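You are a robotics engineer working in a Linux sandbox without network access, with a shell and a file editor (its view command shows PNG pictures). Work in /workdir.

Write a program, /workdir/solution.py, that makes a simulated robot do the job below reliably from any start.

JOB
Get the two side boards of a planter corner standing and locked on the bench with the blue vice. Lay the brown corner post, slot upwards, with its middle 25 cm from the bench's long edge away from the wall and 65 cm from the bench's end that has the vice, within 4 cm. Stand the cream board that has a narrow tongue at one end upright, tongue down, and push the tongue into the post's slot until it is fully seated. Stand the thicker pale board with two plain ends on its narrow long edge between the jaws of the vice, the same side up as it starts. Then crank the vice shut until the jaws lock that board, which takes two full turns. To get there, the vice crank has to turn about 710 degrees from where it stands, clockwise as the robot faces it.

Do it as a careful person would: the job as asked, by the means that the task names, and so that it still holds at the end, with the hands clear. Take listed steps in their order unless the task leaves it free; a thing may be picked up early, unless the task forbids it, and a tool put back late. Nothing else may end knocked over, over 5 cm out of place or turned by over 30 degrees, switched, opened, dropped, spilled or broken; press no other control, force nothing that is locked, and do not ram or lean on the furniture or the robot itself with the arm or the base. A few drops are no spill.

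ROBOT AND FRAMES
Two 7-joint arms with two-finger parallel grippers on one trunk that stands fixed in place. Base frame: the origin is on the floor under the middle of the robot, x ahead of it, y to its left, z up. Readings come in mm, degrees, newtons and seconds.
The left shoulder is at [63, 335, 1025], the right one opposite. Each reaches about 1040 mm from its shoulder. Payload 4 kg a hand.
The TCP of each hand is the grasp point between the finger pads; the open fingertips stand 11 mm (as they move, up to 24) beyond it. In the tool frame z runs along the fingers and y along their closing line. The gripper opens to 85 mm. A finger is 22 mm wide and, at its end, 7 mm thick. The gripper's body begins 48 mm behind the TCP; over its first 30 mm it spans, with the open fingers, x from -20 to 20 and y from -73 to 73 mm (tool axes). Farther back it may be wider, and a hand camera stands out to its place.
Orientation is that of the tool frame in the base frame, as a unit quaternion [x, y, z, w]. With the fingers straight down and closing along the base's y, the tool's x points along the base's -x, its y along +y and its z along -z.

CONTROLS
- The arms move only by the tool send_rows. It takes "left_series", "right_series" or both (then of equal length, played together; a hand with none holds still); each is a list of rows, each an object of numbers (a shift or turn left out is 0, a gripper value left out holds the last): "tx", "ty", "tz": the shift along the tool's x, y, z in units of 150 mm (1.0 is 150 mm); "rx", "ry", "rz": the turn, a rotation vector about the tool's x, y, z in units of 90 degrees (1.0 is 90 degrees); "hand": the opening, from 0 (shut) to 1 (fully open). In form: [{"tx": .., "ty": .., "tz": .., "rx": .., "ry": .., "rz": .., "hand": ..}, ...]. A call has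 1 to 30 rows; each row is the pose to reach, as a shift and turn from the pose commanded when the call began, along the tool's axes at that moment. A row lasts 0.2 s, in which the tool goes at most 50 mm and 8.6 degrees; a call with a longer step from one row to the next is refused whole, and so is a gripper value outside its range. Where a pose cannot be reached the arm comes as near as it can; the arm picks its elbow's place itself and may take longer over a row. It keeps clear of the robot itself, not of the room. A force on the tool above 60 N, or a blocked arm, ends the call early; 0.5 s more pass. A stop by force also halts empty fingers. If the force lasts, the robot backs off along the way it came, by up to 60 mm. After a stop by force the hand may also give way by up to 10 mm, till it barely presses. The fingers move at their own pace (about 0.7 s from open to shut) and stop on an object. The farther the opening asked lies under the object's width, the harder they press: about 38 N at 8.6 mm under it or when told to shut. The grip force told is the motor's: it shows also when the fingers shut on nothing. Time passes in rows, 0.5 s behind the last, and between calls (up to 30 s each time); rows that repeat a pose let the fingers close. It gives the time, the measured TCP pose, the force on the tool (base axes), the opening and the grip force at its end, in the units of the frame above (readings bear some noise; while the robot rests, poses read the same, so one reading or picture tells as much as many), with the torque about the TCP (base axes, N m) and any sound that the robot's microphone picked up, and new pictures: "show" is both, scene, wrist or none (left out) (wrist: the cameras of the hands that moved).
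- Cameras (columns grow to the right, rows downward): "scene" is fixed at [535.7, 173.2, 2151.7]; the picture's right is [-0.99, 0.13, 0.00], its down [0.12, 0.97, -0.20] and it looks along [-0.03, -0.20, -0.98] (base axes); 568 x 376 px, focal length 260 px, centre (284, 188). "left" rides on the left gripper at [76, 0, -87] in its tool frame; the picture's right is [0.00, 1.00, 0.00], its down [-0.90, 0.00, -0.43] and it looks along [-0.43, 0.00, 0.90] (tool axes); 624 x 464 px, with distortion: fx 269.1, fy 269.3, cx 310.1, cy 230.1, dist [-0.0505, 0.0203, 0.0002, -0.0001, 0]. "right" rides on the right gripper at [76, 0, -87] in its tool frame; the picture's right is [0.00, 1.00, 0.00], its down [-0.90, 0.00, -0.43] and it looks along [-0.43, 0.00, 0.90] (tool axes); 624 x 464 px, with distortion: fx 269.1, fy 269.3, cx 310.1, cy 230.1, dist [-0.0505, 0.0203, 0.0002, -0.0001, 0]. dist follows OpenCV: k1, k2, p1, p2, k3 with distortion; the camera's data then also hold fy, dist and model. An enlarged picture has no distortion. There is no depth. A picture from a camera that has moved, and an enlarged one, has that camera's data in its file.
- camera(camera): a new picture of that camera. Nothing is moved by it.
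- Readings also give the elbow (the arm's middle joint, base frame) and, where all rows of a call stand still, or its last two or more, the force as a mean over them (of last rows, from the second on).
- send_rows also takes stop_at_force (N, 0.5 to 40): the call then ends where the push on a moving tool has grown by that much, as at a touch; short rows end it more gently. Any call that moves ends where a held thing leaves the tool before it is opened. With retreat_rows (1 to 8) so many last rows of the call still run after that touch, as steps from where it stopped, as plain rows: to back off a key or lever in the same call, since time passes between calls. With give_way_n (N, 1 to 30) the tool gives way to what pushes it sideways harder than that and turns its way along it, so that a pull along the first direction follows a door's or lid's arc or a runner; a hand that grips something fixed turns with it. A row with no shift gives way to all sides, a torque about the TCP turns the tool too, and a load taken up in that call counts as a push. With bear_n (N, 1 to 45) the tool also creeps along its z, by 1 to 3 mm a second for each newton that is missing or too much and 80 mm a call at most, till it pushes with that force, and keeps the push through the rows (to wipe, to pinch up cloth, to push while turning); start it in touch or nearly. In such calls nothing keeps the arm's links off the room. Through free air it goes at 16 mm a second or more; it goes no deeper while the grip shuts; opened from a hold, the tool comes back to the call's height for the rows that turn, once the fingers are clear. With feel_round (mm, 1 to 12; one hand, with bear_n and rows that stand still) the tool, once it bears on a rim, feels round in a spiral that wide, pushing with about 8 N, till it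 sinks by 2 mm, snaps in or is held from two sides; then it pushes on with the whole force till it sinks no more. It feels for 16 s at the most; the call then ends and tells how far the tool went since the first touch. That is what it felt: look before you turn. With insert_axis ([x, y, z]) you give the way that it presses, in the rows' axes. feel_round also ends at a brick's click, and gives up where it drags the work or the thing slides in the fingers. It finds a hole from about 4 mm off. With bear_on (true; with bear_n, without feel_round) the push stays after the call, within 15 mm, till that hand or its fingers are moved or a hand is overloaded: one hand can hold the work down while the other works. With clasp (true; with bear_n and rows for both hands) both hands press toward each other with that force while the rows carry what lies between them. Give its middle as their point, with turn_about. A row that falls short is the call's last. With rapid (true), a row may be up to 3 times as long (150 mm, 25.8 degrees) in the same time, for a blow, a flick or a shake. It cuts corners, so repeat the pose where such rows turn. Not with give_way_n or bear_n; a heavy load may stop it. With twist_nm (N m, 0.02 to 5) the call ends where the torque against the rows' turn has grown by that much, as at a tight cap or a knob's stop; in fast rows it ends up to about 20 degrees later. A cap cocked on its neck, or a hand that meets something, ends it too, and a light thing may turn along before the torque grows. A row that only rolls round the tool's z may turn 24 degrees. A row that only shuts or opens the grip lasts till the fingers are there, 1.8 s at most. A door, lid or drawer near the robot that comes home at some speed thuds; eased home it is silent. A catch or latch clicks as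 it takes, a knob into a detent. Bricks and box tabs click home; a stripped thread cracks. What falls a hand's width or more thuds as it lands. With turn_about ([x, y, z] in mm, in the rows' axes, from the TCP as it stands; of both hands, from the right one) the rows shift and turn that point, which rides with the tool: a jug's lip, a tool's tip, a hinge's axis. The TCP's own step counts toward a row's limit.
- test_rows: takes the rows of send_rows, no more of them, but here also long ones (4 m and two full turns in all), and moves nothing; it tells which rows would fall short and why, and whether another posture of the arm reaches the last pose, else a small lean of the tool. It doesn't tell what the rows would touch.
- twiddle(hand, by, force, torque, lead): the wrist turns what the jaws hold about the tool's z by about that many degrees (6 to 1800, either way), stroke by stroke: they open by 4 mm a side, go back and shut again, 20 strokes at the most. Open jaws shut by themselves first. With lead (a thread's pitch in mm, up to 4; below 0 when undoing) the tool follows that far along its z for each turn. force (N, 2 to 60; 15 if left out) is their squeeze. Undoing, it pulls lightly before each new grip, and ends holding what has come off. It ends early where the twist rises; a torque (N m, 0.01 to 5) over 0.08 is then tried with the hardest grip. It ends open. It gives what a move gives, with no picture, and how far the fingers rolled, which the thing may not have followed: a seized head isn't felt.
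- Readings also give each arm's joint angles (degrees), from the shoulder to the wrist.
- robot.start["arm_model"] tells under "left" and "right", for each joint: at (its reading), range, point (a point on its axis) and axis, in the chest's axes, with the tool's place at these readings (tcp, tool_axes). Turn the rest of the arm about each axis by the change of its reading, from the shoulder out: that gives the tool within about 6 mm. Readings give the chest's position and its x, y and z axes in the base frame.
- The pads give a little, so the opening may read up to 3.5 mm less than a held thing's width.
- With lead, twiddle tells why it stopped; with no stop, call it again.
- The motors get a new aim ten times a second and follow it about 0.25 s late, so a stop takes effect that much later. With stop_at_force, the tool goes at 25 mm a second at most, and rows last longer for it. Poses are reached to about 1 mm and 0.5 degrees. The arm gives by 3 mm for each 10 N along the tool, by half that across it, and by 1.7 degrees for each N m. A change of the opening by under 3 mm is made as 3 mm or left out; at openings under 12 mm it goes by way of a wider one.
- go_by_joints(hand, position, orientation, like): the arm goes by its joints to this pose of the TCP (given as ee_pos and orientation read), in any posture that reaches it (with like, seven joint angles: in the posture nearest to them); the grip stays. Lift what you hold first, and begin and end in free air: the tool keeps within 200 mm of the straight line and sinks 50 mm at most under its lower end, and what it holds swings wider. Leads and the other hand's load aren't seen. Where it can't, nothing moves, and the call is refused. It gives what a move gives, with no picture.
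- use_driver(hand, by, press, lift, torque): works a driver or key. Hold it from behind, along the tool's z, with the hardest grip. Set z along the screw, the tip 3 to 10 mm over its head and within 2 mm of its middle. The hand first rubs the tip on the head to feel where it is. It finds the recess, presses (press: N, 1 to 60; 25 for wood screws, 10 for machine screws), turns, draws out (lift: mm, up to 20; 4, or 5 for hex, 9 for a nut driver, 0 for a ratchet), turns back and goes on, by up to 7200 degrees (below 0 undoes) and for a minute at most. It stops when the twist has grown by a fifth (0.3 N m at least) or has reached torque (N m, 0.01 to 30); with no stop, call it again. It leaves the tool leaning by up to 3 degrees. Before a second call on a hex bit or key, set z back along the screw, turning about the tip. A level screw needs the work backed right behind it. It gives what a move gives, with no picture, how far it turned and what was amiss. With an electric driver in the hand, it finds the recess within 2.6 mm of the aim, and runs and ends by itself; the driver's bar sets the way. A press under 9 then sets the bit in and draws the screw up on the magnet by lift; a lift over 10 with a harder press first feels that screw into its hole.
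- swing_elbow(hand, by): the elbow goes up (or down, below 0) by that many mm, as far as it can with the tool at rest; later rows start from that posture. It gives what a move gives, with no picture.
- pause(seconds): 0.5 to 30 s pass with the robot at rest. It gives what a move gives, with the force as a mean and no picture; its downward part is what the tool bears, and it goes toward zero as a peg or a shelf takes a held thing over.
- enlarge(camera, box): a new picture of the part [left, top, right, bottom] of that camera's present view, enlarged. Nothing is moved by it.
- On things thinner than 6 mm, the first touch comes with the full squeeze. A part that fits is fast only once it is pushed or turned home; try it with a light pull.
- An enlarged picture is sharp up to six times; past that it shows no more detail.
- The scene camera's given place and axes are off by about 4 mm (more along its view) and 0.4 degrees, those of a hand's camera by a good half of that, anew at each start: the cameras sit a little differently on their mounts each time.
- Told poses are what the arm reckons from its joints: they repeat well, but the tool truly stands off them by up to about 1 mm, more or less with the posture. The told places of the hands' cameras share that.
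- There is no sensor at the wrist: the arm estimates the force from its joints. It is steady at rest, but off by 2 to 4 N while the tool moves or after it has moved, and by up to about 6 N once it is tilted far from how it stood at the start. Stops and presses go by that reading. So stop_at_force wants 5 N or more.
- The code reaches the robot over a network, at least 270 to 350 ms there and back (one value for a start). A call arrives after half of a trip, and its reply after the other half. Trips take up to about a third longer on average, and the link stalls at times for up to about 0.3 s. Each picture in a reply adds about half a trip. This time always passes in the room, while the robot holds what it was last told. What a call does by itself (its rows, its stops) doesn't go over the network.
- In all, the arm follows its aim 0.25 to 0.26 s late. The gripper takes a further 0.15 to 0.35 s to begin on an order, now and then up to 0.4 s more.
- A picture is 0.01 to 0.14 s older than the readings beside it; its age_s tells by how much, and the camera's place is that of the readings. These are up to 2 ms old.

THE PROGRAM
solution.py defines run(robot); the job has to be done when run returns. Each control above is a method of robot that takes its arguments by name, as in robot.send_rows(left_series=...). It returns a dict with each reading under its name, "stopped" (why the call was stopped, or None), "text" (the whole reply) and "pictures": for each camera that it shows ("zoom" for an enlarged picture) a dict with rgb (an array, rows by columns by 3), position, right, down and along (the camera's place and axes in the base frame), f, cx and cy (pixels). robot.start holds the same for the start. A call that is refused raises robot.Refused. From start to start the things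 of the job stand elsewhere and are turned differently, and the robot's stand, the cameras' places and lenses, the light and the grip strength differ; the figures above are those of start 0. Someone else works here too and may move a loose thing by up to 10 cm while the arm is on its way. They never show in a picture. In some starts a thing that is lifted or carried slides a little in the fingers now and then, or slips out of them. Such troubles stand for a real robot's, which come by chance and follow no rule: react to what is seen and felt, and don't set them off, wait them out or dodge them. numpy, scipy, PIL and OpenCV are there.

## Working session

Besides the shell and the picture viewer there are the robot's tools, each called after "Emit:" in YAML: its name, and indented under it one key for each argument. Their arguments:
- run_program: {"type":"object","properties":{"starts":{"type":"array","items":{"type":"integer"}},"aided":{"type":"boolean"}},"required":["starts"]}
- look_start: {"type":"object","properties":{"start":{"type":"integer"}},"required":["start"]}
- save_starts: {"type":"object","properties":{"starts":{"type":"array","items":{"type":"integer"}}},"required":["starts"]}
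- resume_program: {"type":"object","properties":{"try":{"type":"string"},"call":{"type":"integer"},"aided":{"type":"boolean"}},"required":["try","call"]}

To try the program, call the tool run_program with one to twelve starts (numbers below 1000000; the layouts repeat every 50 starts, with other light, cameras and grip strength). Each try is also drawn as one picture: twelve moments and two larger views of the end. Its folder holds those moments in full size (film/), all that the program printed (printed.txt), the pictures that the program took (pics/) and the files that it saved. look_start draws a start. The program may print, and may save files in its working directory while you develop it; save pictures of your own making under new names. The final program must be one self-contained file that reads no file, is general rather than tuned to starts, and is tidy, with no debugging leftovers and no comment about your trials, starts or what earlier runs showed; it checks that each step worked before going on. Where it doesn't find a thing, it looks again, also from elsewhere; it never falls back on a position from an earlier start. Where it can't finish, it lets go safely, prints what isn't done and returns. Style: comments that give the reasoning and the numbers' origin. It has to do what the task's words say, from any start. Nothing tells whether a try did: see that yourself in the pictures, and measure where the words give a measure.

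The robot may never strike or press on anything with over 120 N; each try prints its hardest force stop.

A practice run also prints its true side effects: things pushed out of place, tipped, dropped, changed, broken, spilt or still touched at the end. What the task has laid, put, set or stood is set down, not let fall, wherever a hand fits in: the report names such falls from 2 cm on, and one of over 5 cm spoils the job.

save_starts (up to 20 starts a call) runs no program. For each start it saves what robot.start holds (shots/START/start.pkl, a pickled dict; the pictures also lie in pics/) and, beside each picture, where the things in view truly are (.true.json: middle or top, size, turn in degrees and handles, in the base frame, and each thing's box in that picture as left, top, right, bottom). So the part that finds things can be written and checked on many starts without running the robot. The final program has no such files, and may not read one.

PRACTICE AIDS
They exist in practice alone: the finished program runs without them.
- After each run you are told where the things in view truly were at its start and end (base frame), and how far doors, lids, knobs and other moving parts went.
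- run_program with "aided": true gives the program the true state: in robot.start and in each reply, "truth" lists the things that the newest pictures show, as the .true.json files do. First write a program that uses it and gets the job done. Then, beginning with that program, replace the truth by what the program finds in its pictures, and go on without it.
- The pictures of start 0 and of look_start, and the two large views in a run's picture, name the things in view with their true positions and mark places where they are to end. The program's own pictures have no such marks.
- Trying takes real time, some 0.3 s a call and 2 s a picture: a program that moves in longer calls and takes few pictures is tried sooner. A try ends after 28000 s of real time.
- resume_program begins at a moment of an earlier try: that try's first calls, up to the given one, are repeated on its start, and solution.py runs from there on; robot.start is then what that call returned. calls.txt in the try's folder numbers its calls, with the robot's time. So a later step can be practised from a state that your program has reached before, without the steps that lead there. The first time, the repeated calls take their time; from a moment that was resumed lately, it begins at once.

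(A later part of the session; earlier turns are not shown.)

```bash
cd /workdir; cat dev/r2.py dev/lg.sh dev/viz.py dev/t10.py dev/show.py dev/par.sh; ls runs
```

```text
# ======================= development hooks (not part of the final program)
import pickle, time, sys
np.set_printoptions(suppress=True, precision=1, linewidth=200)
_TN = {POST: 'mortised post', TONGUED: 'tenoned rail', PLAIN: 'door rail'}
_KEY = {BENCH: 'bench', VICE: 'vice', CRANK_SWEEP: 'sweep', POST: 'post', PLAIN: 'plain', TONGUED: 'tongued', SLOT: 'slot', FINGERTIPS: 'tips', PALM: 'palm'}
_log = open('log.txt', 'w'); _S = dict(truth={}, n=0, t=0, calls=0); _fits = []
def L(*a): print('%5.0f c%d' % (_S['t'], _S['calls']), *a, file=_log, flush=True)
def _say(t):
    if t is None: return '-'
    if isinstance(t, Cranking): return 'crank %s %.1f %s' % (t.arm.side, t.cost, t.tool[:3, 2].round(2).tolist())
    g = t.grip.tool; tilt = np.degrees(np.arctan2(g[0, 2], -g[2, 2])); lean = np.degrees(np.arcsin(g[2, 1]))
    return '%s%s%s%.1f t%d x%d%s%s h%d' % (NAMES[t.part][:2], {BENCH: 'b', POST: 'S', VICE: 'V'}[t.base], t.arm.side[0].upper(), t.cost, round(tilt), g[0, 3], ' l%d' % round(lean) if abs(lean) > 1 else '', ' drag' if t.grip.drags else '', t.lift)
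def _held(rep, h):
    if rep[h + '_gripper_force'] < 10 and not rep['stopped']: return ''
    T = shift(*rep[h + '_ee_pos']); T[:3, :3] = Rotation.from_quat(rep[h + '_orientation']).as_matrix()
    ts = [t for t in rep.get('truth', []) if t['name'] in _TN.values()]
    if not ts: return ''
    t = min(ts, key=lambda t: np.linalg.norm(t['centre'] - place_of(T)))
    return 'HELD %s %s z%d t%s' % (t['name'][:3], apply(invert(T), t['centre']).round().astype(int), t['centre'][2], t.get('tilt'))
class _Spy:
    def __init__(s, r): s.r = r; s.start = r.start; s.Refused = r.Refused; s.note(r.start)
    def note(s, rep):
        for t in rep.get('truth', []): _S['truth'][t['name']] = t
        _S['t'] = rep.get('time_s', _S['t'])
    def __getattr__(s, name):
        def call(**k):
            try: rep = getattr(s.r, name)(**k)
            except s.Refused as e: L('REFUSED', name, e); raise
            _S['calls'] += 1; s.note(rep)
            if name == 'camera': _S['pic'] = rep['pictures'][k['camera']]; _S['n'] += 1
            if name == 'send_rows':
                h = 'left' if 'left_series' in k else 'right'; rows = k[h + '_series']
                L(' ', h[0], len(rows), {a: b for a, b in k.items() if 'series' not in a and a != 'insert_axis'} or '', rows[0] if 'hand' in rows[0] else '', np.array(rep[h + '_ee_pos']), 'F', np.array(rep[h + '_ft_force']), 'w', rep[h + '_gripper_width'], rep[h + '_gripper_force'], _held(rep, h), rep['stopped'] or '', *[(a, b) for a, b in rep.items() if 'sound' in a or 'hear' in a or 'felt' in a])
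            if name == 'test_rows' and any('short' in a for a in rep): L('test', rep['text'][:300])
            return rep
        return call
_view_init = View.__init__
def _init(s, picture, correction=np.eye(4), blinds=()):
    _view_init(s, picture, correction, blinds); s.n = _S['n']; s.args = (picture, correction, [p for _, p in blinds][:1], _S.get('opening'))
View.__init__ = _init
_look = Arm.look
def _l(s):
    _S['opening'] = s.opening; v = _look(s); _S['tool'] = s.pose
    return v
Arm.look = _l
_fit_edges = fit_edges
def _err(shape, pose):
    t = _S['truth'].get(_TN.get(POST if shape is SLOT else shape))
    if not t: return ''
    return 'err %s yaw %.1f tilt %s/%.1f' % (place_of(pose) - t['centre'], wrap(heading(pose[:, 1]) - 90 - t['yaw'], 180), t.get('tilt'), np.degrees(np.arccos(min(1, abs(pose[2, 2])))))
_views = {}
def fit_edges(view, shape, pose, spans, others=(), pivot=None):
    f = _fit_edges(view, shape, pose, spans, others, pivot); who = sys._getframe(1).f_code.co_name
    if shape is not FINGERTIPS:
        _views[view.n] = (view.args, view.pose)
        _fits.append(dict(n=view.n, who=who, shape=_KEY[shape], pose=pose, spans=spans, others=[(_KEY[s], p) for s, p in others], pivot=pivot, out=f.pose, support=f.support, ends=f.ends, truth=dict(_S['truth'])))
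    if who not in ('find_part', 'look', '<listcomp>'):
        L('fit', view.n, who, _KEY[shape], 'sup %.2f ends %.2f' % (f.support, f.ends), 'by', place_of(invert(pose) @ f.pose), turn_of(invert(pose) @ f.pose), _err(shape, f.pose))
    return f
_spot = Workplace.spot
def _sp(s, part, view, near=None):
    f = _spot(s, part, view, near); _views[view.n] = (view.args, view.pose)
    g = [e for e in _fits if f is not None and e['out'] is f]
    _fits.append(dict(n=view.n, who='spot', shape=_KEY[part], pose=near, others=[(_KEY[a], p) for a, p in s.world.around(part)], bench=s.world[BENCH], out=f, truth=dict(_S['truth'])))
    L('spot', view.n, _KEY[part], *(['sup %.2f ends %.2f' % (g[0]['support'], g[0]['ends']), _err(part, f)] if f is not None else ['NONE']))
    return f
Workplace.spot = _sp
_worlds = []
def _wrap(name):
    inner = globals()[name]
    def f(world, *a):
        t = time.time(); p = inner(world, *a); L('PLAN', _say(p), '%.0fs' % (time.time() - t)); _S.setdefault('plans', []).append(_say(p))
        _worlds.append(dict(poses={_KEY[k]: v for k, v in world.poses.items() if k in _KEY}, solid=np.packbits(world.clutter.solid), shape=world.clutter.solid.shape))
        return p
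    globals()[name] = f
_wrap('plan_next'); _wrap('plan_cranking')
_print = print
def print(*a, **k):
    _print(*a, **k)
    if not k: L('##', *a)
_run = run
def run(robot):
    t = time.time()
    try: _run(_Spy(robot))
    finally:
        _print(' | '.join(_S.get('plans', [])), 'sim %.0f s, %d calls, %d pics' % (_S['t'], _S['calls'], _S['n']))
        pickle.dump(dict(views=_views, fits=_fits, worlds=_worlds, start={k: v for k, v in robot.start.items() if k != 'pictures'}), open('dump.pkl', 'wb'))
#!/bin/sh
# lg.sh run [from-call to-call] : short log, or full log between calls
d=$(ls -d /workdir/runs/$1* | tail -1)
if [ -z "$2" ]; then grep -v "^.\{6,11\}   [lr] " $d/log.txt | grep -v "find_vice\| survey \| spot " | cut -c1-165
else awk -v a=$2 -v b=$3 '{c=substr($2,2)+0; if(c>=a&&c<=b) print}' $d/log.txt | sed "s/the force on the tool changed by as much as was asked; the commanded pose now lies on the row's line, as far along as the tool got/TOUCH/; s/{'stop_at_force': 10}/feel/" | cut -c1-200; fi
from sol import *
import pickle,time
from lay import truth
np.set_printoptions(suppress=True,precision=1,linewidth=200)
def start(s): return pickle.load(open(f'/workdir/shots/{s}/start.pkl','rb'))
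def true_vice(T): return shift(*T['vice crank']['pivot'][:2],850)@turn(z=heading(T['vice crank']['axis']))@shift(146)
TN={POST:'mortised post',TONGUED:'tenoned rail',PLAIN:'door rail'}
def true_pose(T,sh): t=T[TN[sh]]; return shift(*t['centre'][:2],850+sh.size[2]/2)@turn(z=t['yaw'])
def overlay(pic,view,items,size=400,pad=15):
    P=np.vstack([view.project(apply(p,sh.marks)) for sh,p,_ in items]).clip(0,view.extent); lo=P.min(0)-pad; hi=P.max(0)+pad; k=size/(hi-lo).max(); c=(lo+hi)/2
    M=np.array([[k,0,size/2-k*c[0]],[0,k,size/2-k*c[1]]]); im=cv2.warpAffine(pic['rgb'],M,(size,size),flags=cv2.INTER_CUBIC)
    for sh,p,col in items:
        pts=apply(p,sh.marks); ok=~sh.hides(p,view.eye,pts,-.4)&view.sees(pts)
        for q in view.project(pts[ok])@M[:,:2].T+M[:,2]: cv2.circle(im,tuple(np.int32(q*16)),12,col,-1,cv2.LINE_AA,4)
    return im
def tile(ims,cols,out='/workdir/view/a.png'):
    ims=list(ims)
    while len(ims)%cols: ims.append(0*ims[0])
    cv2.imwrite(out,np.vstack([np.hstack(ims[i:i+cols]) for i in range(0,len(ims),cols)])[:,:,::-1])
def tool_of(d,c):
    tool=shift(*d[c+'_ee_pos']); tool[:3,:3]=Rotation.from_quat(d[c+'_orientation']).as_matrix(); return tool
def true_bench(T): return true_vice(T)@shift(-131,-220)
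KEYS={'bench':BENCH,'vice':VICE,'sweep':CRANK_SWEEP,'post':POST,'plain':PLAIN,'tongued':TONGUED}
def load_survey(path):
    d=pickle.load(open(path+'/survey.pkl','rb')); poses={KEYS[k]:v for k,v in d['poses'].items()}; views=[]
    for e in d['views']:
        v=View.__new__(View); v.__dict__.update(e); v.colour=np.float32(v.colour); v.blinds=[(s,p) for p in e['blinds'] for s in (PALM,fingers(85))]; views.append(v)
    w=World(Clutter(poses[BENCH]),poses)
    return w,views
def draw_world(w,k=3,extra=()):
    c=w.clutter; h=(c.solid*np.arange(1,c.solid.shape[2]+1)).max(2)
    im=cv2.applyColorMap(np.uint8(h*9),cv2.COLORMAP_JET)[:,:,::-1].copy(); im[h==0]=255
    im=cv2.resize(im,None,fx=k,fy=k,interpolation=cv2.INTER_NEAREST)
    for sh,p in [*w.around(),*extra]:
        for q in c.grid.indices(apply(p,sh.skin)).T: cv2.circle(im,(int((q[1]+.5)*k),int((q[0]+.5)*k)),0,(0,0,0) if (sh,) and not any(p is e[1] for e in extra) else (255,0,255),1)
    q=c.grid.indices(apply(w[BENCH],[(250,650,0)])).T[0]; cv2.circle(im,(int(q[1]*k),int(q[0]*k)),4,(0,160,0),1)
    return im[::-1,::-1].copy()
def rgb_of(v):
    l,r,y=np.moveaxis(v.colour,2,0); g=l-(r-y)/3; return np.uint8(np.clip(np.exp(np.dstack([g+r,g,g-y]))-8,0,255))
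def hand_view(d,c):
    p=d['pictures'][c]; v=View(p); tool=tool_of(d,c)
    f=fit_edges(v,FINGERTIPS,tool,(7,7,7,0,0,0),pivot=tool)
    return View(p,shift(*(place_of(tool)-place_of(f.pose))@v.pose[:3,:3]),[(PALM,tool),(fingers(85),tool)]),(invert(tool)@f.pose)[:3,3]
_CL=None
def true_world(s):
    global _CL
    d=start(s); T=truth(s); arms=[Chain(d,'left'),Chain(d,'right')]; arms[0].side='L'; arms[1].side='R'; B=true_bench(T); V=true_vice(T)
    c=Clutter(B); x,y=c.grid.x,c.grid.y; c.solid=np.zeros((*x.shape,39),bool)
    for box,h in [((400,560,790,935),26),((270,520,1050,1270),20),((575,750,410,750),26),((330,690,55,315),1),((751,999,-200,2000),26)]: c.solid[within(x,y,box),:h]=True
    return World(c,{BENCH:B,VICE:V,CRANK_SWEEP:V,**{a.column:shift(*a.shoulder) for a in arms},**{sh:true_pose(T,sh) for sh in NAMES}}),arms
def say(t,w=None):
    if t is None: return '-'
    g=t.grip.tool; tilt=np.degrees(np.arctan2(g[0,2],-g[2,2])); lean=np.degrees(np.arcsin(g[2,1]))
    return '%s%s%s%.1f t%d%s%s h%d'%(NAMES[t.part][:2],{BENCH:'b',POST:'S',VICE:'V'}[t.base],t.arm.side[0].upper(),t.cost,round(tilt),' l%d'%round(lean) if abs(lean)>1 else '',' drag' if t.grip.drags else '',t.lift)
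import sys,collections
class Why:
    "count the lines at which planner functions return inf"
    def __enter__(s):
        s.c=collections.Counter()
        def prof(f,ev,arg):
            if ev=='return' and f.f_code.co_filename.endswith('sol.py') and f.f_code.co_name in('check','best_posture','trace','room_cost'):
                n=f.f_code.co_name
                if n=='trace':
                    if not len(arg):
                        L=f.f_locals; k=arg.shape[1]/len(L['poses']); m=L.get('moved'); j=tuple(sorted(set(L['self'].room(m).argmin(1)[L['self'].room(m).min(1)<=3]+1))) if m is not None and len(m) else 'ik'
                        s.c['trace%.1f:%s'%(k,''.join(map(str,j)))]+=1
                    return
                v=arg[0] if isinstance(arg,tuple) else arg
                s.c[n+(':%d'%(f.f_back.f_lineno if n=='room_cost' else f.f_lineno) if v==np.inf else ' ok')]+=1
        sys.setprofile(prof); return s
    def __exit__(s,*a): sys.setprofile(None); print(dict(s.c.most_common(12)))
KEYS.update(slot=SLOT,tips=FINGERTIPS,palm=PALM)
import glob as _g
class Dump:
        if not path.startswith('/'): path=sorted(_g.glob('/workdir/runs/'+path+'*'))[-1]
        s.path=path; s.__dict__.update(pickle.load(open(path+'/dump.pkl','rb')))
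    def view(s,n):
        (pic,cor,tool,opening),pose=s.views[n]
        v=View(pic,cor,[(PALM,tool[0]),(fingers(round(min(opening,85))),tool[0])] if tool else [])
        v.pose=pose; v.eye=place_of(pose); v.pic=pic; v.tool=tool[0] if tool else None; return v
    def of(s,n,who=None): return [f for f in s.fits if f['n']==n and (f['who']==who if who else f['who'] not in('find_part','<listcomp>'))]
    def draw(s,n,items=None,k=1):
        v=s.view(n); im=cv2.resize(v.pic['rgb'],None,fx=k,fy=k,interpolation=cv2.INTER_CUBIC)
        if items is None: items=[(KEYS[f['shape']],f['out'],c) for f,c in zip(s.of(n)[::-1],[(255,0,0),(0,0,255),(0,200,0),(255,0,255)]) if f['out'] is not None]
        for sh,p,col in items:
            pts=apply(p,sh.marks); ok=~sh.hides(p,v.eye,pts,-.4)&v.sees(pts)
            for q in (v.project(pts[ok])+.5)*k-.5: cv2.circle(im,tuple(np.int32(q*16)),14,col,-1,cv2.LINE_AA,4)
        cv2.putText(im,str(n),(4,14),0,.5,(255,0,255),1)
        return im
    def world(s,k):
        e=s.worlds[k]; poses={KEYS[a]:b for a,b in e['poses'].items()}; arms=[Chain(s.start,'left'),Chain(s.start,'right')]; arms[0].side='L'; arms[1].side='R'
        c=Clutter(poses[BENCH]); c.solid=np.unpackbits(e['solid'])[:np.prod(e['shape'])].reshape(e['shape'])>0
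        return World(c,{**poses,**{a.column:shift(*a.shoulder) for a in arms}}),arms
def pad(im,h=464,w=624):
    k=min(h/im.shape[0],w/im.shape[1]); im=cv2.resize(im,None,fx=k,fy=k,interpolation=cv2.INTER_AREA) if abs(k-1)>1e-3 else im
    o=np.zeros((h,w,3),np.uint8); o[:im.shape[0],:im.shape[1]]=im[:h,:w]; return o
from viz import *
import sys
for s in eval(sys.argv[1]):
    w,arms=true_world(s); t0=time.time(); out='%2d '%s
    for k in range(9):
        if post_is_laid(w) and tongue_is_seated(w) and plain_is_in_vice(w): break
        p=plan_next(w,arms); out+=' | '+say(p)
        if p is None: break
        w=w.after(p.part,p.goal)
    print(out,'%.0fs'%(time.time()-t0),flush=True)
from viz import *
d=Dump(sys.argv[1]); ns=eval(sys.argv[2]); sc=float(sys.argv[4]) if len(sys.argv)>4 else 1
tile([pad(d.draw(n),int(464*sc),int(624*sc)) for n in ns],int(sys.argv[3]) if len(sys.argv)>3 else 2)
export OMP_NUM_THREADS=1 OPENBLAS_NUM_THREADS=1
python3 $1 "list($2)[0::2]" > /tmp/a.txt 2>&1 &  python3 $1 "list($2)[1::2]" > /tmp/b.txt 2>&1; wait; cat /tmp/a.txt /tmp/b.txt | sort -n -s -k1,1
002_start1
004_start0
005_start0
006_start0
007_start0
008_start0
009_start0
010_start0
011_start0
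012_start0
012_start13
013_start0
013_start13
013_start31
014_start0
015_start0
015_start1
016_start1
016_start2
016_start4
016_start5
016_start6
016_start7
```

```bash
cd /workdir; sh dev/lg.sh 016_start4 | head -50; cat runs/016_start4/printed.txt
```

```text
   45 c12 PLAN pobL6.5 t0 x0 h30 4s
   65 c16 fit 6 track post sup 0.84 ends 0.72 by [1.4 1.7 0. ] [0.  0.  0.1] err [-0.8  2.5  0.5] yaw -0.2 tilt 0/0.0
   70 c20 fit 7 track post sup 0.76 ends 0.95 by [-0.1  0.1  0. ] [0.  0.  0.2] err [-0.8  2.3  0.5] yaw 0.0 tilt 0/0.0
   88 c30 fit 8 track post sup 0.83 ends 0.78 by [0.1 0.7 0. ] [ 0.   0.  -0.4] err [-0.9  2.   0.5] yaw -0.2 tilt 0/0.0
   98 c33 PLAN plbL4.0 t-45 x8 h95 1s
  119 c37 fit 10 track plain sup 0.75 ends 0.81 by [-0.   1.4  0. ] [ 0.  0. -0.] err [ 0.4 -0.1  0. ] yaw 0.1 tilt 0/0.0
  124 c41 fit 11 track plain sup 0.75 ends 0.80 by [-0.1  0.   0. ] [ 0.  0. -0.] err [ 0.5 -0.2  0. ] yaw 0.1 tilt 0/0.0
  147 c51 fit 12 track plain sup 0.75 ends 0.75 by [-1.5 -0.9  0. ] [0. 0. 0.] err [1.4 0.4 0. ] yaw 0.2 tilt 0/0.0
  156 c54 PLAN toSL1.4 t35 x-15 h95 1s
  176 c58 fit 14 track tongued sup 0.72 ends 0.70 by [ 1.8 -1.7  0. ] [ 0.  0. -0.] err [-0.6 -0.3  0. ] yaw 0.4 tilt 0/0.0
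  181 c62 fit 15 track tongued sup 0.75 ends 0.86 by [-0.4  0.3  0. ] [0. 0. 0.] err [-0.5  0.2  0. ] yaw 0.4 tilt 0/0.0
  188 c65 fit 16 take tongued sup 0.86 ends 0.79 by [-0.1 -0.   0. ] [ 0.  0. -0.] err [-0.6  0.2  0. ] yaw 0.4 tilt 0/0.0
  196 c68 fit 17 see_held tongued sup 0.81 ends 0.81 by [-0.1 -0.  -1.2] [-0.  -0.5  0. ] err [1.3 0.7 0.1] yaw -38.0 tilt 90/89.4
  200 c71 fit 18 see_held tongued sup 0.91 ends 0.93 by [1.4 0.  0.5] [ 0.   0.9 -0. ] err [ 0.4  0.6 -1.9] yaw 0.5 tilt 90/89.3
  200 c71 fit 18 see_base slot sup 0.92 ends 0.92 by [-1.4  0.5  0. ] [ 0.   0.  -0.1] err [-1.   0.5  0.5] yaw -0.4 tilt 0/0.0
  202 c73 fit 19 see_held tongued sup 0.90 ends 0.93 by [-0. -0.  0.] [ 0.  0. -0.] err [ 0.8  0.6 -1.6] yaw -80.0 tilt 90/89.7
  202 c73 fit 19 see_base slot sup 0.93 ends 0.94 by [-0.1  0.2  0. ] [ 0.   0.  -0.1] err [-1.2  0.4  0.5] yaw -0.4 tilt 0/0.0
  214 c76 ## Trying again: the left arm fell short by 13 mm.
  238 c86 PLAN toSL1.8 t45 x-16 h135 1s
  259 c90 fit 23 track tongued sup 0.80 ends 0.87 by [ 2.6 -1.6  0. ] [ 0.   0.  -0.1] err [ 0.5 -0.3  0. ] yaw 0.3 tilt 0/0.0
  265 c94 fit 24 track tongued sup 0.75 ends 0.87 by [-1.3  0.1  0. ] [0. 0. 0.] err [-0.2  0.7  0. ] yaw 0.3 tilt 0/0.0
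  271 c97 fit 25 take tongued sup 0.86 ends 0.89 by [-0.1 -0.8  0. ] [ 0.   0.  -0.1] err [-0.9  0.3  0. ] yaw 0.2 tilt 0/0.0
  279 c100 fit 26 see_held tongued sup 0.87 ends 0.89 by [ 0.3 -0.  -1.1] [ 0.  -0.8 -0. ] err [ 0.3  1.3 -0.9] yaw -44.2 tilt 90/89.0
  283 c103 fit 27 see_held tongued sup 0.89 ends 0.92 by [0.1 0.  0. ] [-0.   0.1  0. ] err [ 1.   1.1 -0.8] yaw 3.8 tilt 91/89.9
  283 c103 fit 27 see_base slot sup 0.93 ends 0.94 by [0.1 2.5 0. ] [ 0.   0.  -0.1] err [-0.7  1.1  0.5] yaw -0.5 tilt 0/0.0
  285 c105 fit 28 see_held tongued sup 0.89 ends 0.93 by [-0.   0.  -0.1] [-0.  -0.1 -0. ] err [ 0.2  1.2 -1.1] yaw 4.8 tilt 91/90.0
  285 c105 fit 28 see_base slot sup 0.95 ends 0.88 by [0.1 0.4 0. ] [0. 0. 0.] err [-1.1  1.1  0.5] yaw -0.5 tilt 0/0.0
  298 c108 ## Trying again: the left arm fell short by 13 mm.
  320 c118 PLAN toSL2.0 t55 x-18 h95 1s
  342 c122 fit 32 track tongued sup 0.78 ends 0.75 by [ 2.5 -1.6  0. ] [ 0.   0.  -0.1] err [-0.1 -1.2  0. ] yaw -0.4 tilt 0/0.0
  348 c126 fit 33 track tongued sup 0.72 ends 0.67 by [-0.3  0.   0. ] [0. 0. 0.] err [-0.3 -0.9  0. ] yaw -0.4 tilt 0/0.0
  354 c129 fit 34 take tongued sup 0.80 ends 0.84 by [-0.2 -0.2  0. ] [ 0.  0. -0.] err [0.4 0.1 0. ] yaw -0.4 tilt 0/0.0
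  364 c132 fit 35 see_held tongued sup 0.83 ends 0.91 by [ 0.3 -0.  -0.4] [-0.  -0.1  0. ] err [-0.1  1.2 -0.9] yaw 38.5 tilt 90/89.9
  368 c135 fit 36 see_held tongued sup 0.83 ends 0.93 by [-0.   0.  -0.1] [-0.  -0.3  0. ] err [-0.2  0.5 -1.6] yaw -75.5 tilt 90/89.8
  368 c135 fit 36 see_base slot sup 0.93 ends 0.94 by [0.1 2.6 0. ] [ 0.   0.  -0.1] err [-1.5  0.6  0.5] yaw 0.4 tilt 0/0.0
  371 c137 fit 37 see_held tongued sup 0.83 ends 0.93 by [-0. -0. -0.] [ 0.  -0.1  0. ] err [ 0.3  0.6 -1.2] yaw 61.5 tilt 90/89.7
  371 c137 fit 37 see_base slot sup 0.92 ends 0.00 by [-0.   0.5  0. ] [ 0.   0.  -0.1] err [-1.9  0.5  0.5] yaw 0.3 tilt 0/0.0
  383 c140 ## Trying again: the left arm fell short by 11 mm.
  406 c150 PLAN toSL2.5 t35 x-15 h95 1s
  426 c154 fit 41 track tongued sup 0.78 ends 0.91 by [ 1.6 -1.4  0. ] [ 0.   0.  -0.1] err [-0.5  1.1  0. ] yaw -0.3 tilt 0/0.0
  431 c158 fit 42 track tongued sup 0.27 ends 0.08 by [-0.6 -0.   0. ] [0.  0.  0.5] err [ 51.1 -69.5   0. ] yaw 0.2 tilt 0/0.0
  431 c158 ## Trying again: the tongued board is not where it was.
  454 c167 PLAN tobL1.9 t0 x0 h30 1s
  474 c171 fit 46 track tongued sup 0.78 ends 0.81 by [ 2.  -0.9  0. ] [ 0.   0.  -0.1] err [0.  0.8 0. ] yaw -0.3 tilt 0/0.0
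  479 c175 fit 47 track tongued sup 0.74 ends 0.74 by [-0.4 -0.2  0. ] [ 0.  0. -0.] err [-0.3  1.   0. ] yaw -0.3 tilt 0/0.0
  497 c185 fit 48 track tongued sup 0.78 ends 0.81 by [0.1 0.6 0. ] [0.  0.  0.1] err [0.1 0.2 0. ] yaw -0.1 tilt 0/0.0
  506 c188 PLAN toSL1.2 t35 x-15 h95 1s
  525 c192 fit 50 track tongued sup 0.80 ends 0.89 by [ 0.1 -0.4  0. ] [ 0.  0. -0.] err [-0.1 -0.1  0. ] yaw -0.1 tilt 0/0.0
  531 c196 fit 51 track tongued sup 0.78 ends 0.86 by [0.1 0.1 0. ] [ 0.   0.  -0.1] err [ 0.  -0.1  0. ] yaw -0.1 tilt 0/0.0
  537 c199 fit 52 take tongued sup 0.88 ends 0.87 by [-0.1  0.   0. ] [0.  0.  0.1] err [-0.  0.  0.] yaw -0.0 tilt 0/0.0
Trying again: the left arm fell short by 13 mm.
Trying again: the left arm fell short by 13 mm.
Trying again: the left arm fell short by 11 mm.
Trying again: the tongued board is not where it was.
Trying again: the left arm fell short by 15 mm.
Trying again: the left arm fell short by 14 mm.
Trying again: the left arm fell short by 12 mm.
Not done: seat the tongued board, stand the plain board in the vice, lock the vice.
pobL6.5 t0 x0 h30 | plbL4.0 t-45 x8 h95 | toSL1.4 t35 x-15 h95 | toSL1.8 t45 x-16 h135 | toSL2.0 t55 x-18 h95 | toSL2.5 t35 x-15 h95 | tobL1.9 t0 x0 h30 | toSL1.2 t35 x-15 h95 | toSL1.4 t45 x-16 h95 | toSL2.1 t55 x-18 h95 sim 752 s, 284 calls, 76 pics
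```

```bash
cd /workdir; sh dev/lg.sh 016_start4 62 77; echo; sh dev/lg.sh 016_start5 | head -30; sh dev/lg.sh 016_start7 | head -40
```

```text
  181 c62 fit 15 track tongued sup 0.75 ends 0.86 by [-0.4  0.3  0. ] [0. 0. 0.] err [-0.5  0.2  0. ] yaw 0.4 tilt 0/0.0
  185 c63   l 14 feel  [624.7 645.4 878.6] F [-0.6 -0.9  0.2] w 74.2 0.0  
  188 c64   l 1  {'hand': 0.0} [624.7 645.8 879.1] F [-0.5 -0.7  0. ] w 56.0 32.6 HELD ten [ 5 -1 21] z865 t0 
  188 c65 fit 16 take tongued sup 0.86 ends 0.79 by [-0.1 -0.   0. ] [ 0.  0. -0.] err [-0.6  0.2  0. ] yaw 0.4 tilt 0/0.0
  190 c66   l 7   [624.1 645.1 973.9] F [-1.5 -1.5 -2.3] w 56.0 32.7 HELD ten [ 5  0 20] z960 t0 
  196 c67   l 21   [ 690.4  197.4 1073.1] F [-2.2 -2.6 -2.7] w 56.0 32.4 HELD ten [ 4  0 20] z1058 t90 
  196 c68 fit 17 see_held tongued sup 0.81 ends 0.81 by [-0.1 -0.  -1.2] [-0.  -0.5  0. ] err [1.3 0.7 0.1] yaw -38.0 tilt 90/89.4
  198 c69   l 2   [ 689.2  195.7 1074.1] F [-2.8 -1.6 -2.2] w 56.0 33.0 HELD ten [ 4 -1 21] z1059 t90 
  200 c70   l 8 feel  [ 689.6  196.5 1036.9] F [-2.1 -1.6  0.7] w 56.0 32.7 HELD ten [ 4  0 21] z1022 t90 
  200 c71 fit 18 see_held tongued sup 0.91 ends 0.93 by [1.4 0.  0.5] [ 0.   0.9 -0. ] err [ 0.4  0.6 -1.9] yaw 0.5 tilt 90/89.3
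  200 c71 fit 18 see_base slot sup 0.92 ends 0.92 by [-1.4  0.5  0. ] [ 0.   0.  -0.1] err [-1.   0.5  0.5] yaw -0.4 tilt 0/0.0
  202 c72   l 1 feel  [ 689.3  194.6 1039.3] F [-3.3 -3.7 -1.3] w 56.0 32.1 HELD ten [ 4  0 21] z1024 t90 
  202 c73 fit 19 see_held tongued sup 0.90 ends 0.93 by [-0. -0.  0.] [ 0.  0. -0.] err [ 0.8  0.6 -1.6] yaw -80.0 tilt 90/89.7
  202 c73 fit 19 see_base slot sup 0.93 ends 0.94 by [-0.1  0.2  0. ] [ 0.   0.  -0.1] err [-1.2  0.4  0.5] yaw -0.4 tilt 0/0.0
  206 c74   l 13 feel  [689.9 194.1 991.2] F [-1.7 -2.1  1.2] w 56.0 32.8 HELD ten [ 4 -1 21] z976 t90 stopped in row 13 (left hand): TOUCH
  208 c75   l 7 {'stop_at_force': 25}  [689.8 194.2 990.9] F [-3.2 -2.  18.4] w 56.0 32.7 HELD ten [ 4 -1 20] z976 t90 
  214 c76   l 24   [625.5 645.7 962.2] F [-1.1 -0.3 -1.7] w 56.0 32.2 HELD ten [ 5  0 21] z948 t1 
  214 c76 ## Trying again: the left arm fell short by 13 mm.
  217 c77   l 1  {'hand': 0.8352941176470589} [625.1 647.  962.3] F [-0.5 -0.2 -0.7] w 71.0 0.0  

   46 c12 PLAN pobR4.9 t30 x-1 h95 2s
   72 c17 fit 6 track post sup 0.90 ends 0.76 by [-0.8  1.   0. ] [ 0.  0. -0.] err [-0.7 -0.6  0.5] yaw 0.5 tilt 0/0.0
   77 c21 fit 7 track post sup 0.40 ends 0.07 by [ 1.8 -7.8  0. ] [ 0.   0.  -0.3] err [-75.4 -14.8   0.5] yaw 0.2 tilt 0/0.0
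   77 c21 ## Trying again: the post is not where it was.
   96 c28 PLAN pobR4.9 t30 x-1 h95 1s
  113 c32 fit 10 track post sup 0.93 ends 0.90 by [-0.8  0.8  0. ] [ 0.  0. -0.] err [-0.5 -0.6  0.5] yaw 0.4 tilt 0/0.0
  118 c36 fit 11 track post sup 0.89 ends 0.95 by [0.2 0.1 0. ] [0.  0.  0.2] err [-0.3 -0.5  0.5] yaw 0.6 tilt 0/0.0
  138 c46 fit 12 track post sup 0.94 ends 0.88 by [-0.6 -0.4  0. ] [ 0.   0.  -0.2] err [-0.2 -0.6  0.5] yaw -0.1 tilt 0/0.0
  149 c49 PLAN tobL1.3 t0 x0 h30 1s
  170 c54 fit 14 track tongued sup 0.76 ends 0.76 by [ 1.2 -0.5  0. ] [0. 0. 0.] err [0.1 0.9 0. ] yaw -0.1 tilt 0/0.0
  176 c58 fit 15 track tongued sup 0.79 ends 0.79 by [0.  0.2 0. ] [0. 0. 0.] err [-0.1  0.8  0. ] yaw -0.1 tilt 0/0.0
  196 c68 fit 16 track tongued sup 0.76 ends 0.76 by [1.1 0.1 0. ] [0. 0. 0.] err [1.3 1.1 0. ] yaw -0.1 tilt 0/0.0
  206 c72 PLAN toSL1.3 t35 x-15 h30 0s
  226 c77 fit 18 track tongued sup 0.75 ends 0.79 by [-0.2 -0.2  0. ] [ 0.   0.  -0.1] err [1.2 0.8 0. ] yaw -0.1 tilt 0/0.0
  232 c81 fit 19 track tongued sup 0.73 ends 0.72 by [-0.1  0.3  0. ] [ 0.  0. -0.] err [1.  1.1 0. ] yaw -0.2 tilt 0/0.0
  238 c84 fit 20 take tongued sup 0.76 ends 0.70 by [ 0.2 -0.3  0. ] [0.  0.  0.1] err [1.3 0.9 0. ] yaw -0.1 tilt 0/0.0
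  244 c87 fit 21 see_held tongued sup 0.67 ends 0.65 by [ 3.  -0.  -4.7] [ 0.  -2.1 -0. ] err [ 1.1 -0.4 -0.1] yaw -3.1 tilt 89/87.9
  249 c90 fit 22 see_held tongued sup 0.75 ends 0.76 by [ 0.  0. -0.] [ 0. -0.  0.] err [ 0.8 -0.3 -0.1] yaw -7.1 tilt 91/89.9
  249 c90 fit 22 see_base slot sup 0.94 ends 0.93 by [0.8 0.7 0. ] [ 0.  0. -0.] err [0.3 0.3 0.5] yaw -0.2 tilt 0/0.0
  260 c93 ## Trying again: the left arm fell short by 12 mm.
  286 c106 PLAN toSL1.8 t45 x-16 h30 1s
  306 c111 fit 26 track tongued sup 0.73 ends 0.71 by [1.9 0.8 0. ] [ 0.   0.  -0.1] err [1.7 1.4 0. ] yaw -0.5 tilt 0/0.0
  311 c115 fit 27 track tongued sup 0.74 ends 0.74 by [-0.4  0.1  0. ] [0.  0.  0.1] err [1.3 1.4 0. ] yaw -0.4 tilt 0/0.0
  318 c118 fit 28 take tongued sup 0.77 ends 0.84 by [ 0.1 -0.6  0. ] [ 0.   0.  -0.1] err [1.6 0.9 0. ] yaw 0.5 tilt 0/0.0
  324 c121 fit 29 see_held tongued sup 0.69 ends 0.83 by [-0.   0.  -0.2] [-0.  -0.3 -0. ] err [ 0.8 -0.8 -0.3] yaw -9.8 tilt 90/89.5
  328 c124 fit 30 see_held tongued sup 0.73 ends 0.86 by [ 0.1  0.  -0.6] [-0.  -0.8 -0. ] err [ 0.9 -1.2 -1.6] yaw 75.2 tilt 90/89.1
  328 c124 fit 30 see_base slot sup 0.92 ends 0.88 by [0.4 0.9 0. ] [0.  0.  0.1] err [-0.   1.4  0.5] yaw 0.6 tilt 0/0.0
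  330 c126 fit 31 see_held tongued sup 0.72 ends 0.86 by [-0.1 -0.   0.2] [-0.   0.1  0. ] err [ 0.6 -0.9 -0.4] yaw -17.9 tilt 91/89.8
  330 c126 fit 31 see_base slot sup 0.91 ends 0.88 by [ 0.3 -0.3  0. ] [0. 0. 0.] err [0.3 1.2 0.5] yaw 0.6 tilt 0/0.0
  342 c129 ## Trying again: the left arm fell short by 13 mm.
   47 c12 PLAN plbR1.9 t-45 x8 h30 2s
   76 c17 fit 6 track plain sup 0.78 ends 0.83 by [-0.6  0.6  0. ] [0.  0.  0.1] err [ 1.3 -1.8  0. ] yaw 0.5 tilt 0/0.0
   82 c21 fit 7 track plain sup 0.77 ends 0.84 by [ 0.5 -0.1  0. ] [ 0.   0.  -0.1] err [ 0.9 -1.5  0. ] yaw 0.4 tilt 0/0.0
  102 c31 fit 8 track plain sup 0.78 ends 0.86 by [ 0.7 -0.   0. ] [0.  0.  0.2] err [ 1.2 -0.9  0. ] yaw -0.3 tilt 0/0.0
  112 c35 PLAN pobL1.5 t15 x0 h30 6s
  138 c40 fit 10 track post sup 0.92 ends 0.90 by [-0.7  1.1  0. ] [ 0.   0.  -0.2] err [-0.1 -1.5  0.5] yaw -0.1 tilt 0/0.0
  144 c44 fit 11 track post sup 0.83 ends 0.95 by [0.4 0.1 0. ] [ 0.   0.  -0.1] err [-0.3 -1.1  0.5] yaw -0.2 tilt 0/0.0
  164 c54 fit 12 track post sup 0.95 ends 0.94 by [0.6 0.2 0. ] [0.  0.  0.1] err [ 0.  -1.5  0.5] yaw 0.1 tilt 0/0.0
  176 c58 PLAN toSL0.8 t35 x-15 h30 1s
  196 c63 fit 14 track tongued sup 0.79 ends 0.83 by [-0.3  0.2  0. ] [0. 0. 0.] err [1. 0. 0.] yaw -0.3 tilt 0/0.0
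  201 c67 fit 15 track tongued sup 0.77 ends 0.85 by [-0.4 -0.   0. ] [0. 0. 0.] err [ 1.  -0.4  0. ] yaw -0.3 tilt 0/0.0
  208 c70 fit 16 take tongued sup 0.88 ends 0.87 by [-0.4  0.1  0. ] [ 0.  0. -0.] err [ 0.9 -0.8  0. ] yaw -0.3 tilt 0/0.0
  214 c73 fit 17 see_held tongued sup 0.71 ends 0.65 by [-0.3  0.  -0.8] [-0.  -0.4 -0. ] err [-0.1 -2.1  0.5] yaw 14.3 tilt 90/89.4
  218 c76 fit 18 see_held tongued sup 0.81 ends 0.83 by [ 0.9  0.  -0. ] [-0.   0.1 -0. ] err [-0.6 -2.3  0.4] yaw 7.2 tilt 91/89.6
  218 c76 fit 18 see_base slot sup 0.93 ends 0.94 by [-0.5  0.1  0. ] [ 0.   0.  -0.2] err [-0.4 -1.6  0.5] yaw -0.1 tilt 0/0.0
  230 c79 ## Trying again: the left arm fell short by 10 mm.
  257 c92 PLAN toSL1.0 t45 x-16 h30 1s
  277 c97 fit 22 track tongued sup 0.80 ends 0.84 by [-0.4  0.3  0. ] [0.  0.  0.1] err [0.5 0.7 0. ] yaw 0.1 tilt 0/0.0
  283 c101 fit 23 track tongued sup 0.76 ends 0.82 by [-0.4  0.1  0. ] [ 0.  0. -0.] err [0.4 0.3 0. ] yaw 0.0 tilt 0/0.0
  290 c104 fit 24 take tongued sup 0.79 ends 0.81 by [-0.2 -0.1  0. ] [0. 0. 0.] err [ 0.5 -0.9  0. ] yaw 0.1 tilt 0/0.0
  296 c107 fit 25 see_held tongued sup 0.76 ends 0.87 by [ 0.3  0.  -0.8] [-0.  -0.3 -0. ] err [-0.5 -1.7  0.6] yaw 61.9 tilt 90/89.7
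  300 c110 fit 26 see_held tongued sup 0.80 ends 0.90 by [ 0.1 -0.  -0.3] [ 0.  -0.4  0. ] err [-0.1 -2.4  0.7] yaw -16.1 tilt 90/89.8
  300 c110 fit 26 see_base slot sup 0.93 ends 0.88 by [-2.1 -0.3  0. ] [ 0.   0.  -0.1] err [-0.2 -1.5  0.5] yaw -0.1 tilt 0/0.0
  302 c112 fit 27 see_held tongued sup 0.80 ends 0.90 by [-0.   0.   0.1] [-0.  0. -0.] err [-0.2 -2.1  0.3] yaw 6.2 tilt 91/89.8
  302 c112 fit 27 see_base slot sup 0.91 ends 0.88 by [-0.1  0.1  0. ] [ 0.   0.  -0.1] err [-0.4 -1.5  0.5] yaw -0.2 tilt 0/0.0
  313 c115 ## Trying again: the left arm fell short by 10 mm.
  340 c128 PLAN toSL1.1 t55 x-18 h30 1s
  361 c133 fit 31 track tongued sup 0.77 ends 0.77 by [-0.1 -0.   0. ] [0. 0. 0.] err [0.7 0.6 0. ] yaw -0.5 tilt 0/0.0
  367 c137 fit 32 track tongued sup 0.74 ends 0.66 by [-0.7  0.2  0. ] [ 0.  0. -0.] err [ 0.4 -0.   0. ] yaw -0.5 tilt 0/0.0
  373 c140 fit 33 take tongued sup 0.74 ends 0.75 by [-0.1  0.2  0. ] [0.  0.  0.1] err [ 1.2 -0.1  0. ] yaw -0.4 tilt 0/0.0
  379 c143 fit 34 see_held tongued sup 0.69 ends 0.81 by [ 0.7  0.  -0.3] [-0.   0.3 -0. ] err [-0.8 -2.  -0.8] yaw -33.3 tilt 90/89.9
  384 c146 fit 35 see_held tongued sup 0.77 ends 0.89 by [-0.2  0.  -0.2] [ 0.  -0.5  0. ] err [-0.6 -1.8  0.2] yaw -25.3 tilt 90/89.6
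  384 c146 fit 35 see_base slot sup 0.93 ends 0.00 by [0.  0.3 0. ] [ 0.   0.  -0.2] err [ 1.  -0.1  0.5] yaw -0.3 tilt 0/0.0
  395 c149 ## Trying again: the left arm fell short by 11 mm.
  424 c162 PLAN toSL1.1 t25 x-14 h30 1s
  443 c167 fit 39 track tongued sup 0.79 ends 0.86 by [-0.4  0.4  0. ] [0. 0. 0.] err [0.6 0.6 0. ] yaw -0.0 tilt 0/0.0
  449 c171 fit 40 track tongued sup 0.77 ends 0.79 by [-0.2  0.2  0. ] [0. 0. 0.] err [0.4 0.4 0. ] yaw -0.0 tilt 0/0.0
  456 c174 fit 41 take tongued sup 0.86 ends 0.77 by [-0.5 -0.6  0. ] [0.  0.  0.1] err [ 0.9 -0.1  0. ] yaw 0.0 tilt 0/0.0
  462 c177 fit 42 see_held tongued sup 0.72 ends 0.68 by [ 1.5  0.  -0.6] [-0.   0.7  0. ] err [-0.2 -2.7 -0.6] yaw 15.9 tilt 90/89.7
  466 c180 fit 43 see_held tongued sup 0.79 ends 0.81 by [-1.  -0.  -0.3] [ 0.  -0.6 -0. ] err [-0.3 -2.8  0.3] yaw -20.8 tilt 89/89.1
```

```bash
cd /workdir; sed -n 70,80p runs/016_start4/calls.txt | cut -c1-600; ls runs/016_start4
```

```text
70 200.2 s send_rows
71 200.5 s camera
72 201.8 s send_rows
73 202.1 s camera
74 205.8 s send_rows
75 208.1 s send_rows
76 214.4 s send_rows
77 216.6 s send_rows
78 218.4 s send_rows
79 220.9 s send_rows
80 222.3 s send_rows
calls.txt
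dump.pkl
film
film.png
log.txt
pics
printed.txt
solution.py
```

```bash
cd /workdir; sh dev/lg.sh 016_start2 12 34; echo; sh dev/lg.sh 016_start6 12 30; cat runs/016_start2/printed.txt runs/016_start6/printed.txt
```

```text
   55 c13 spot 5 plain sup 0.87 ends 0.93 err [-3.2 -1.   0. ] yaw -0.2 tilt 0/0.0
   55 c13 PLAN plbR8.8 t30 x-7 l35 drag h0 1s
   71 c16   r 30 feel  [ 711.3 -102.9 1120.2] F [-0.5 -2.3 -0.7] w 85.2 0.0  
   78 c17   r 30 feel  [ 814.4  -67.  1020.5] F [-0.1 -1.9 -1.3] w 85.2 0.0  
   81 c18   r 10 feel  [850.2 -54.3 987.6] F [ 0.3 -3.3 -0.3] w 85.2 0.0  
   81 c19 fit 6 track plain sup 0.79 ends 0.59 by [-1.6 -0.1  0. ] [0.  0.  0.2] err [-3.1 -2.6  0. ] yaw -0.1 tilt 0/0.0
   83 c21   r 1  {'hand': 0.9529411764705882} [850.1 -54.6 987.6] F [ 0.4 -3.6 -0.3] w 81.3 0.1  
   86 c22   r 10 feel  [873.6 -37.7 953.1] F [-0.5 -2.3 -2.2] w 81.3 0.1  
   86 c23 fit 7 track plain sup 0.86 ends 0.82 by [-0.5 -0.3  0. ] [0. 0. 0.] err [-2.8 -3.   0. ] yaw -0.1 tilt 0/0.0
   90 c24   r 14 feel  [908.2 -11.2 906.7] F [ 1.  -4.1  0.5] w 81.3 0.0  
   92 c25   r 1  {'hand': 0.0} [909.2 -11.1 917.4] F [-1.1 -3.   7.7] w 54.9 38.6 HELD doo [-4 -6 32] z889 t11 
   95 c26   r 9   [834.1 -72.3 922.1] F [ 5.   0.5 22.8] w 50.1 37.4 HELD doo [-4 -6 36] z891 t25 
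   95 c26 ## Trying again: the right arm fell short by 18 mm.
   98 c27   r 1  {'hand': 0.7658823529411765} [833.4 -73.3 923.1] F [ 0.5 -1.8  0. ] w 65.1 0.5  
   99 c28   r 5   [788.5 -58.8 944.9] F [-1.3 -2.   1.2] w 65.1 0.0  
  103 c29   r 12   [ 603.4 -126.2 1220.2] F [-0.6 -2.4  1. ] w 64.8 0.1  
  104 c30   r 1  {'hand': 1.0} [ 603.4 -126.2 1220. ] F [-0.6 -2.2  1.7] w 85.2 0.0  
  112 c33 spot 8 post sup 0.95 ends 0.91 err [ 0.1 -0.4  0.5] yaw -0.1 tilt 0/0.0
  112 c33 spot 8 tongued sup 0.97 ends 0.94 err [ 1.3 -2.5  0. ] yaw -0.6 tilt 0/0.0
  112 c33 spot 8 plain sup 0.78 ends 0.78 err [-0.7 -3.  13. ] yaw -0.7 tilt 90/0.0

   53 c13 spot 5 plain sup 0.87 ends 0.89 err [-1.7  0.4  0. ] yaw 0.1 tilt 0/0.0
   53 c13 PLAN plbR7.2 t0 x-100 l35 drag h0 2s
   69 c15   r 30 feel  [ 738.8 -292.2 1108.9] F [-2.1 -3.  -1.8] w 85.2 0.1  
   76 c16   r 30 feel  [ 837.6 -285.8  996.8] F [-1.8 -1.8 -0.4] w 85.2 0.0  
   76 c17 fit 6 track plain sup 0.85 ends 0.85 by [ 0.1 -0.3  0. ] [0.  0.  0.1] err [-1.4  0.5  0. ] yaw 0.2 tilt 0/0.0
   78 c19   r 1  {'hand': 0.9529411764705882} [ 837.5 -286.   997.2] F [-1.9 -1.9 -0.4] w 81.2 0.1  
   81 c20   r 10 feel  [ 864.2 -288.5  960.3] F [-3.4 -1.8 -1.2] w 81.2 0.0  
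   81 c21 fit 7 track plain sup 0.87 ends 0.87 by [0.3 0.2 0. ] [ 0.  0. -0.] err [-1.6  0.7  0. ] yaw 0.2 tilt 0/0.0
   85 c22   r 14 feel  [ 903.3 -291.8  907.9] F [-1.9 -2.3 -1.3] w 81.2 0.0  
   87 c23   r 1  {'hand': 0.0} [ 903.4 -291.4  915.5] F [-4.1 -3.1  5.6] w 56.0 27.6 HELD doo [100  -8  28] z888 t7 
   92 c24   r 17   [ 670.9 -245.7  912. ] F [ 4.6 -3.  11.6] w 45.2 25.5 HELD doo [101   0  25] z892 t36 
   94 c25   r 1  {'hand': 0.9529411764705882} [ 670.8 -245.5  911.9] F [-0.9 -1.3 -2.7] w 81.6 0.6  
   96 c26   r 8   [ 661.  -181.5  990.3] F [ 0.9 -0.6 -2.8] w 81.6 0.0  
   96 c26 ## Trying again: the right arm fell short by 11 mm.
   98 c27   r 5   [ 636.8 -158.2 1044.4] F [-0.9 -1.1 -3.2] w 81.6 0.1  
  100 c28   r 7   [ 616.  -164.2 1220.1] F [ 0.5 -1.7 -2.2] w 81.6 0.0  
  102 c29   r 1  {'hand': 1.0} [ 615.7 -164.3 1220.8] F [ 0.  -1.2 -1.7] w 85.2 0.1  
Trying again: the right arm fell short by 18 mm.
Giving up: the plain board is nowhere to be seen.
Not done: seat the tongued board, stand the plain board in the vice, lock the vice.
plbR8.8 t30 x-7 l35 drag h0 | pobL5.0 t-15 x0 h95 sim 540 s, 159 calls, 48 pics
Trying again: the right arm fell short by 11 mm.
Giving up: the plain board is nowhere to be seen.
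Not done: lay the post, seat the tongued board, stand the plain board in the vice, lock the vice.
plbR7.2 t0 x-100 l35 drag h0 sim 236 s, 75 calls, 23 pics
```

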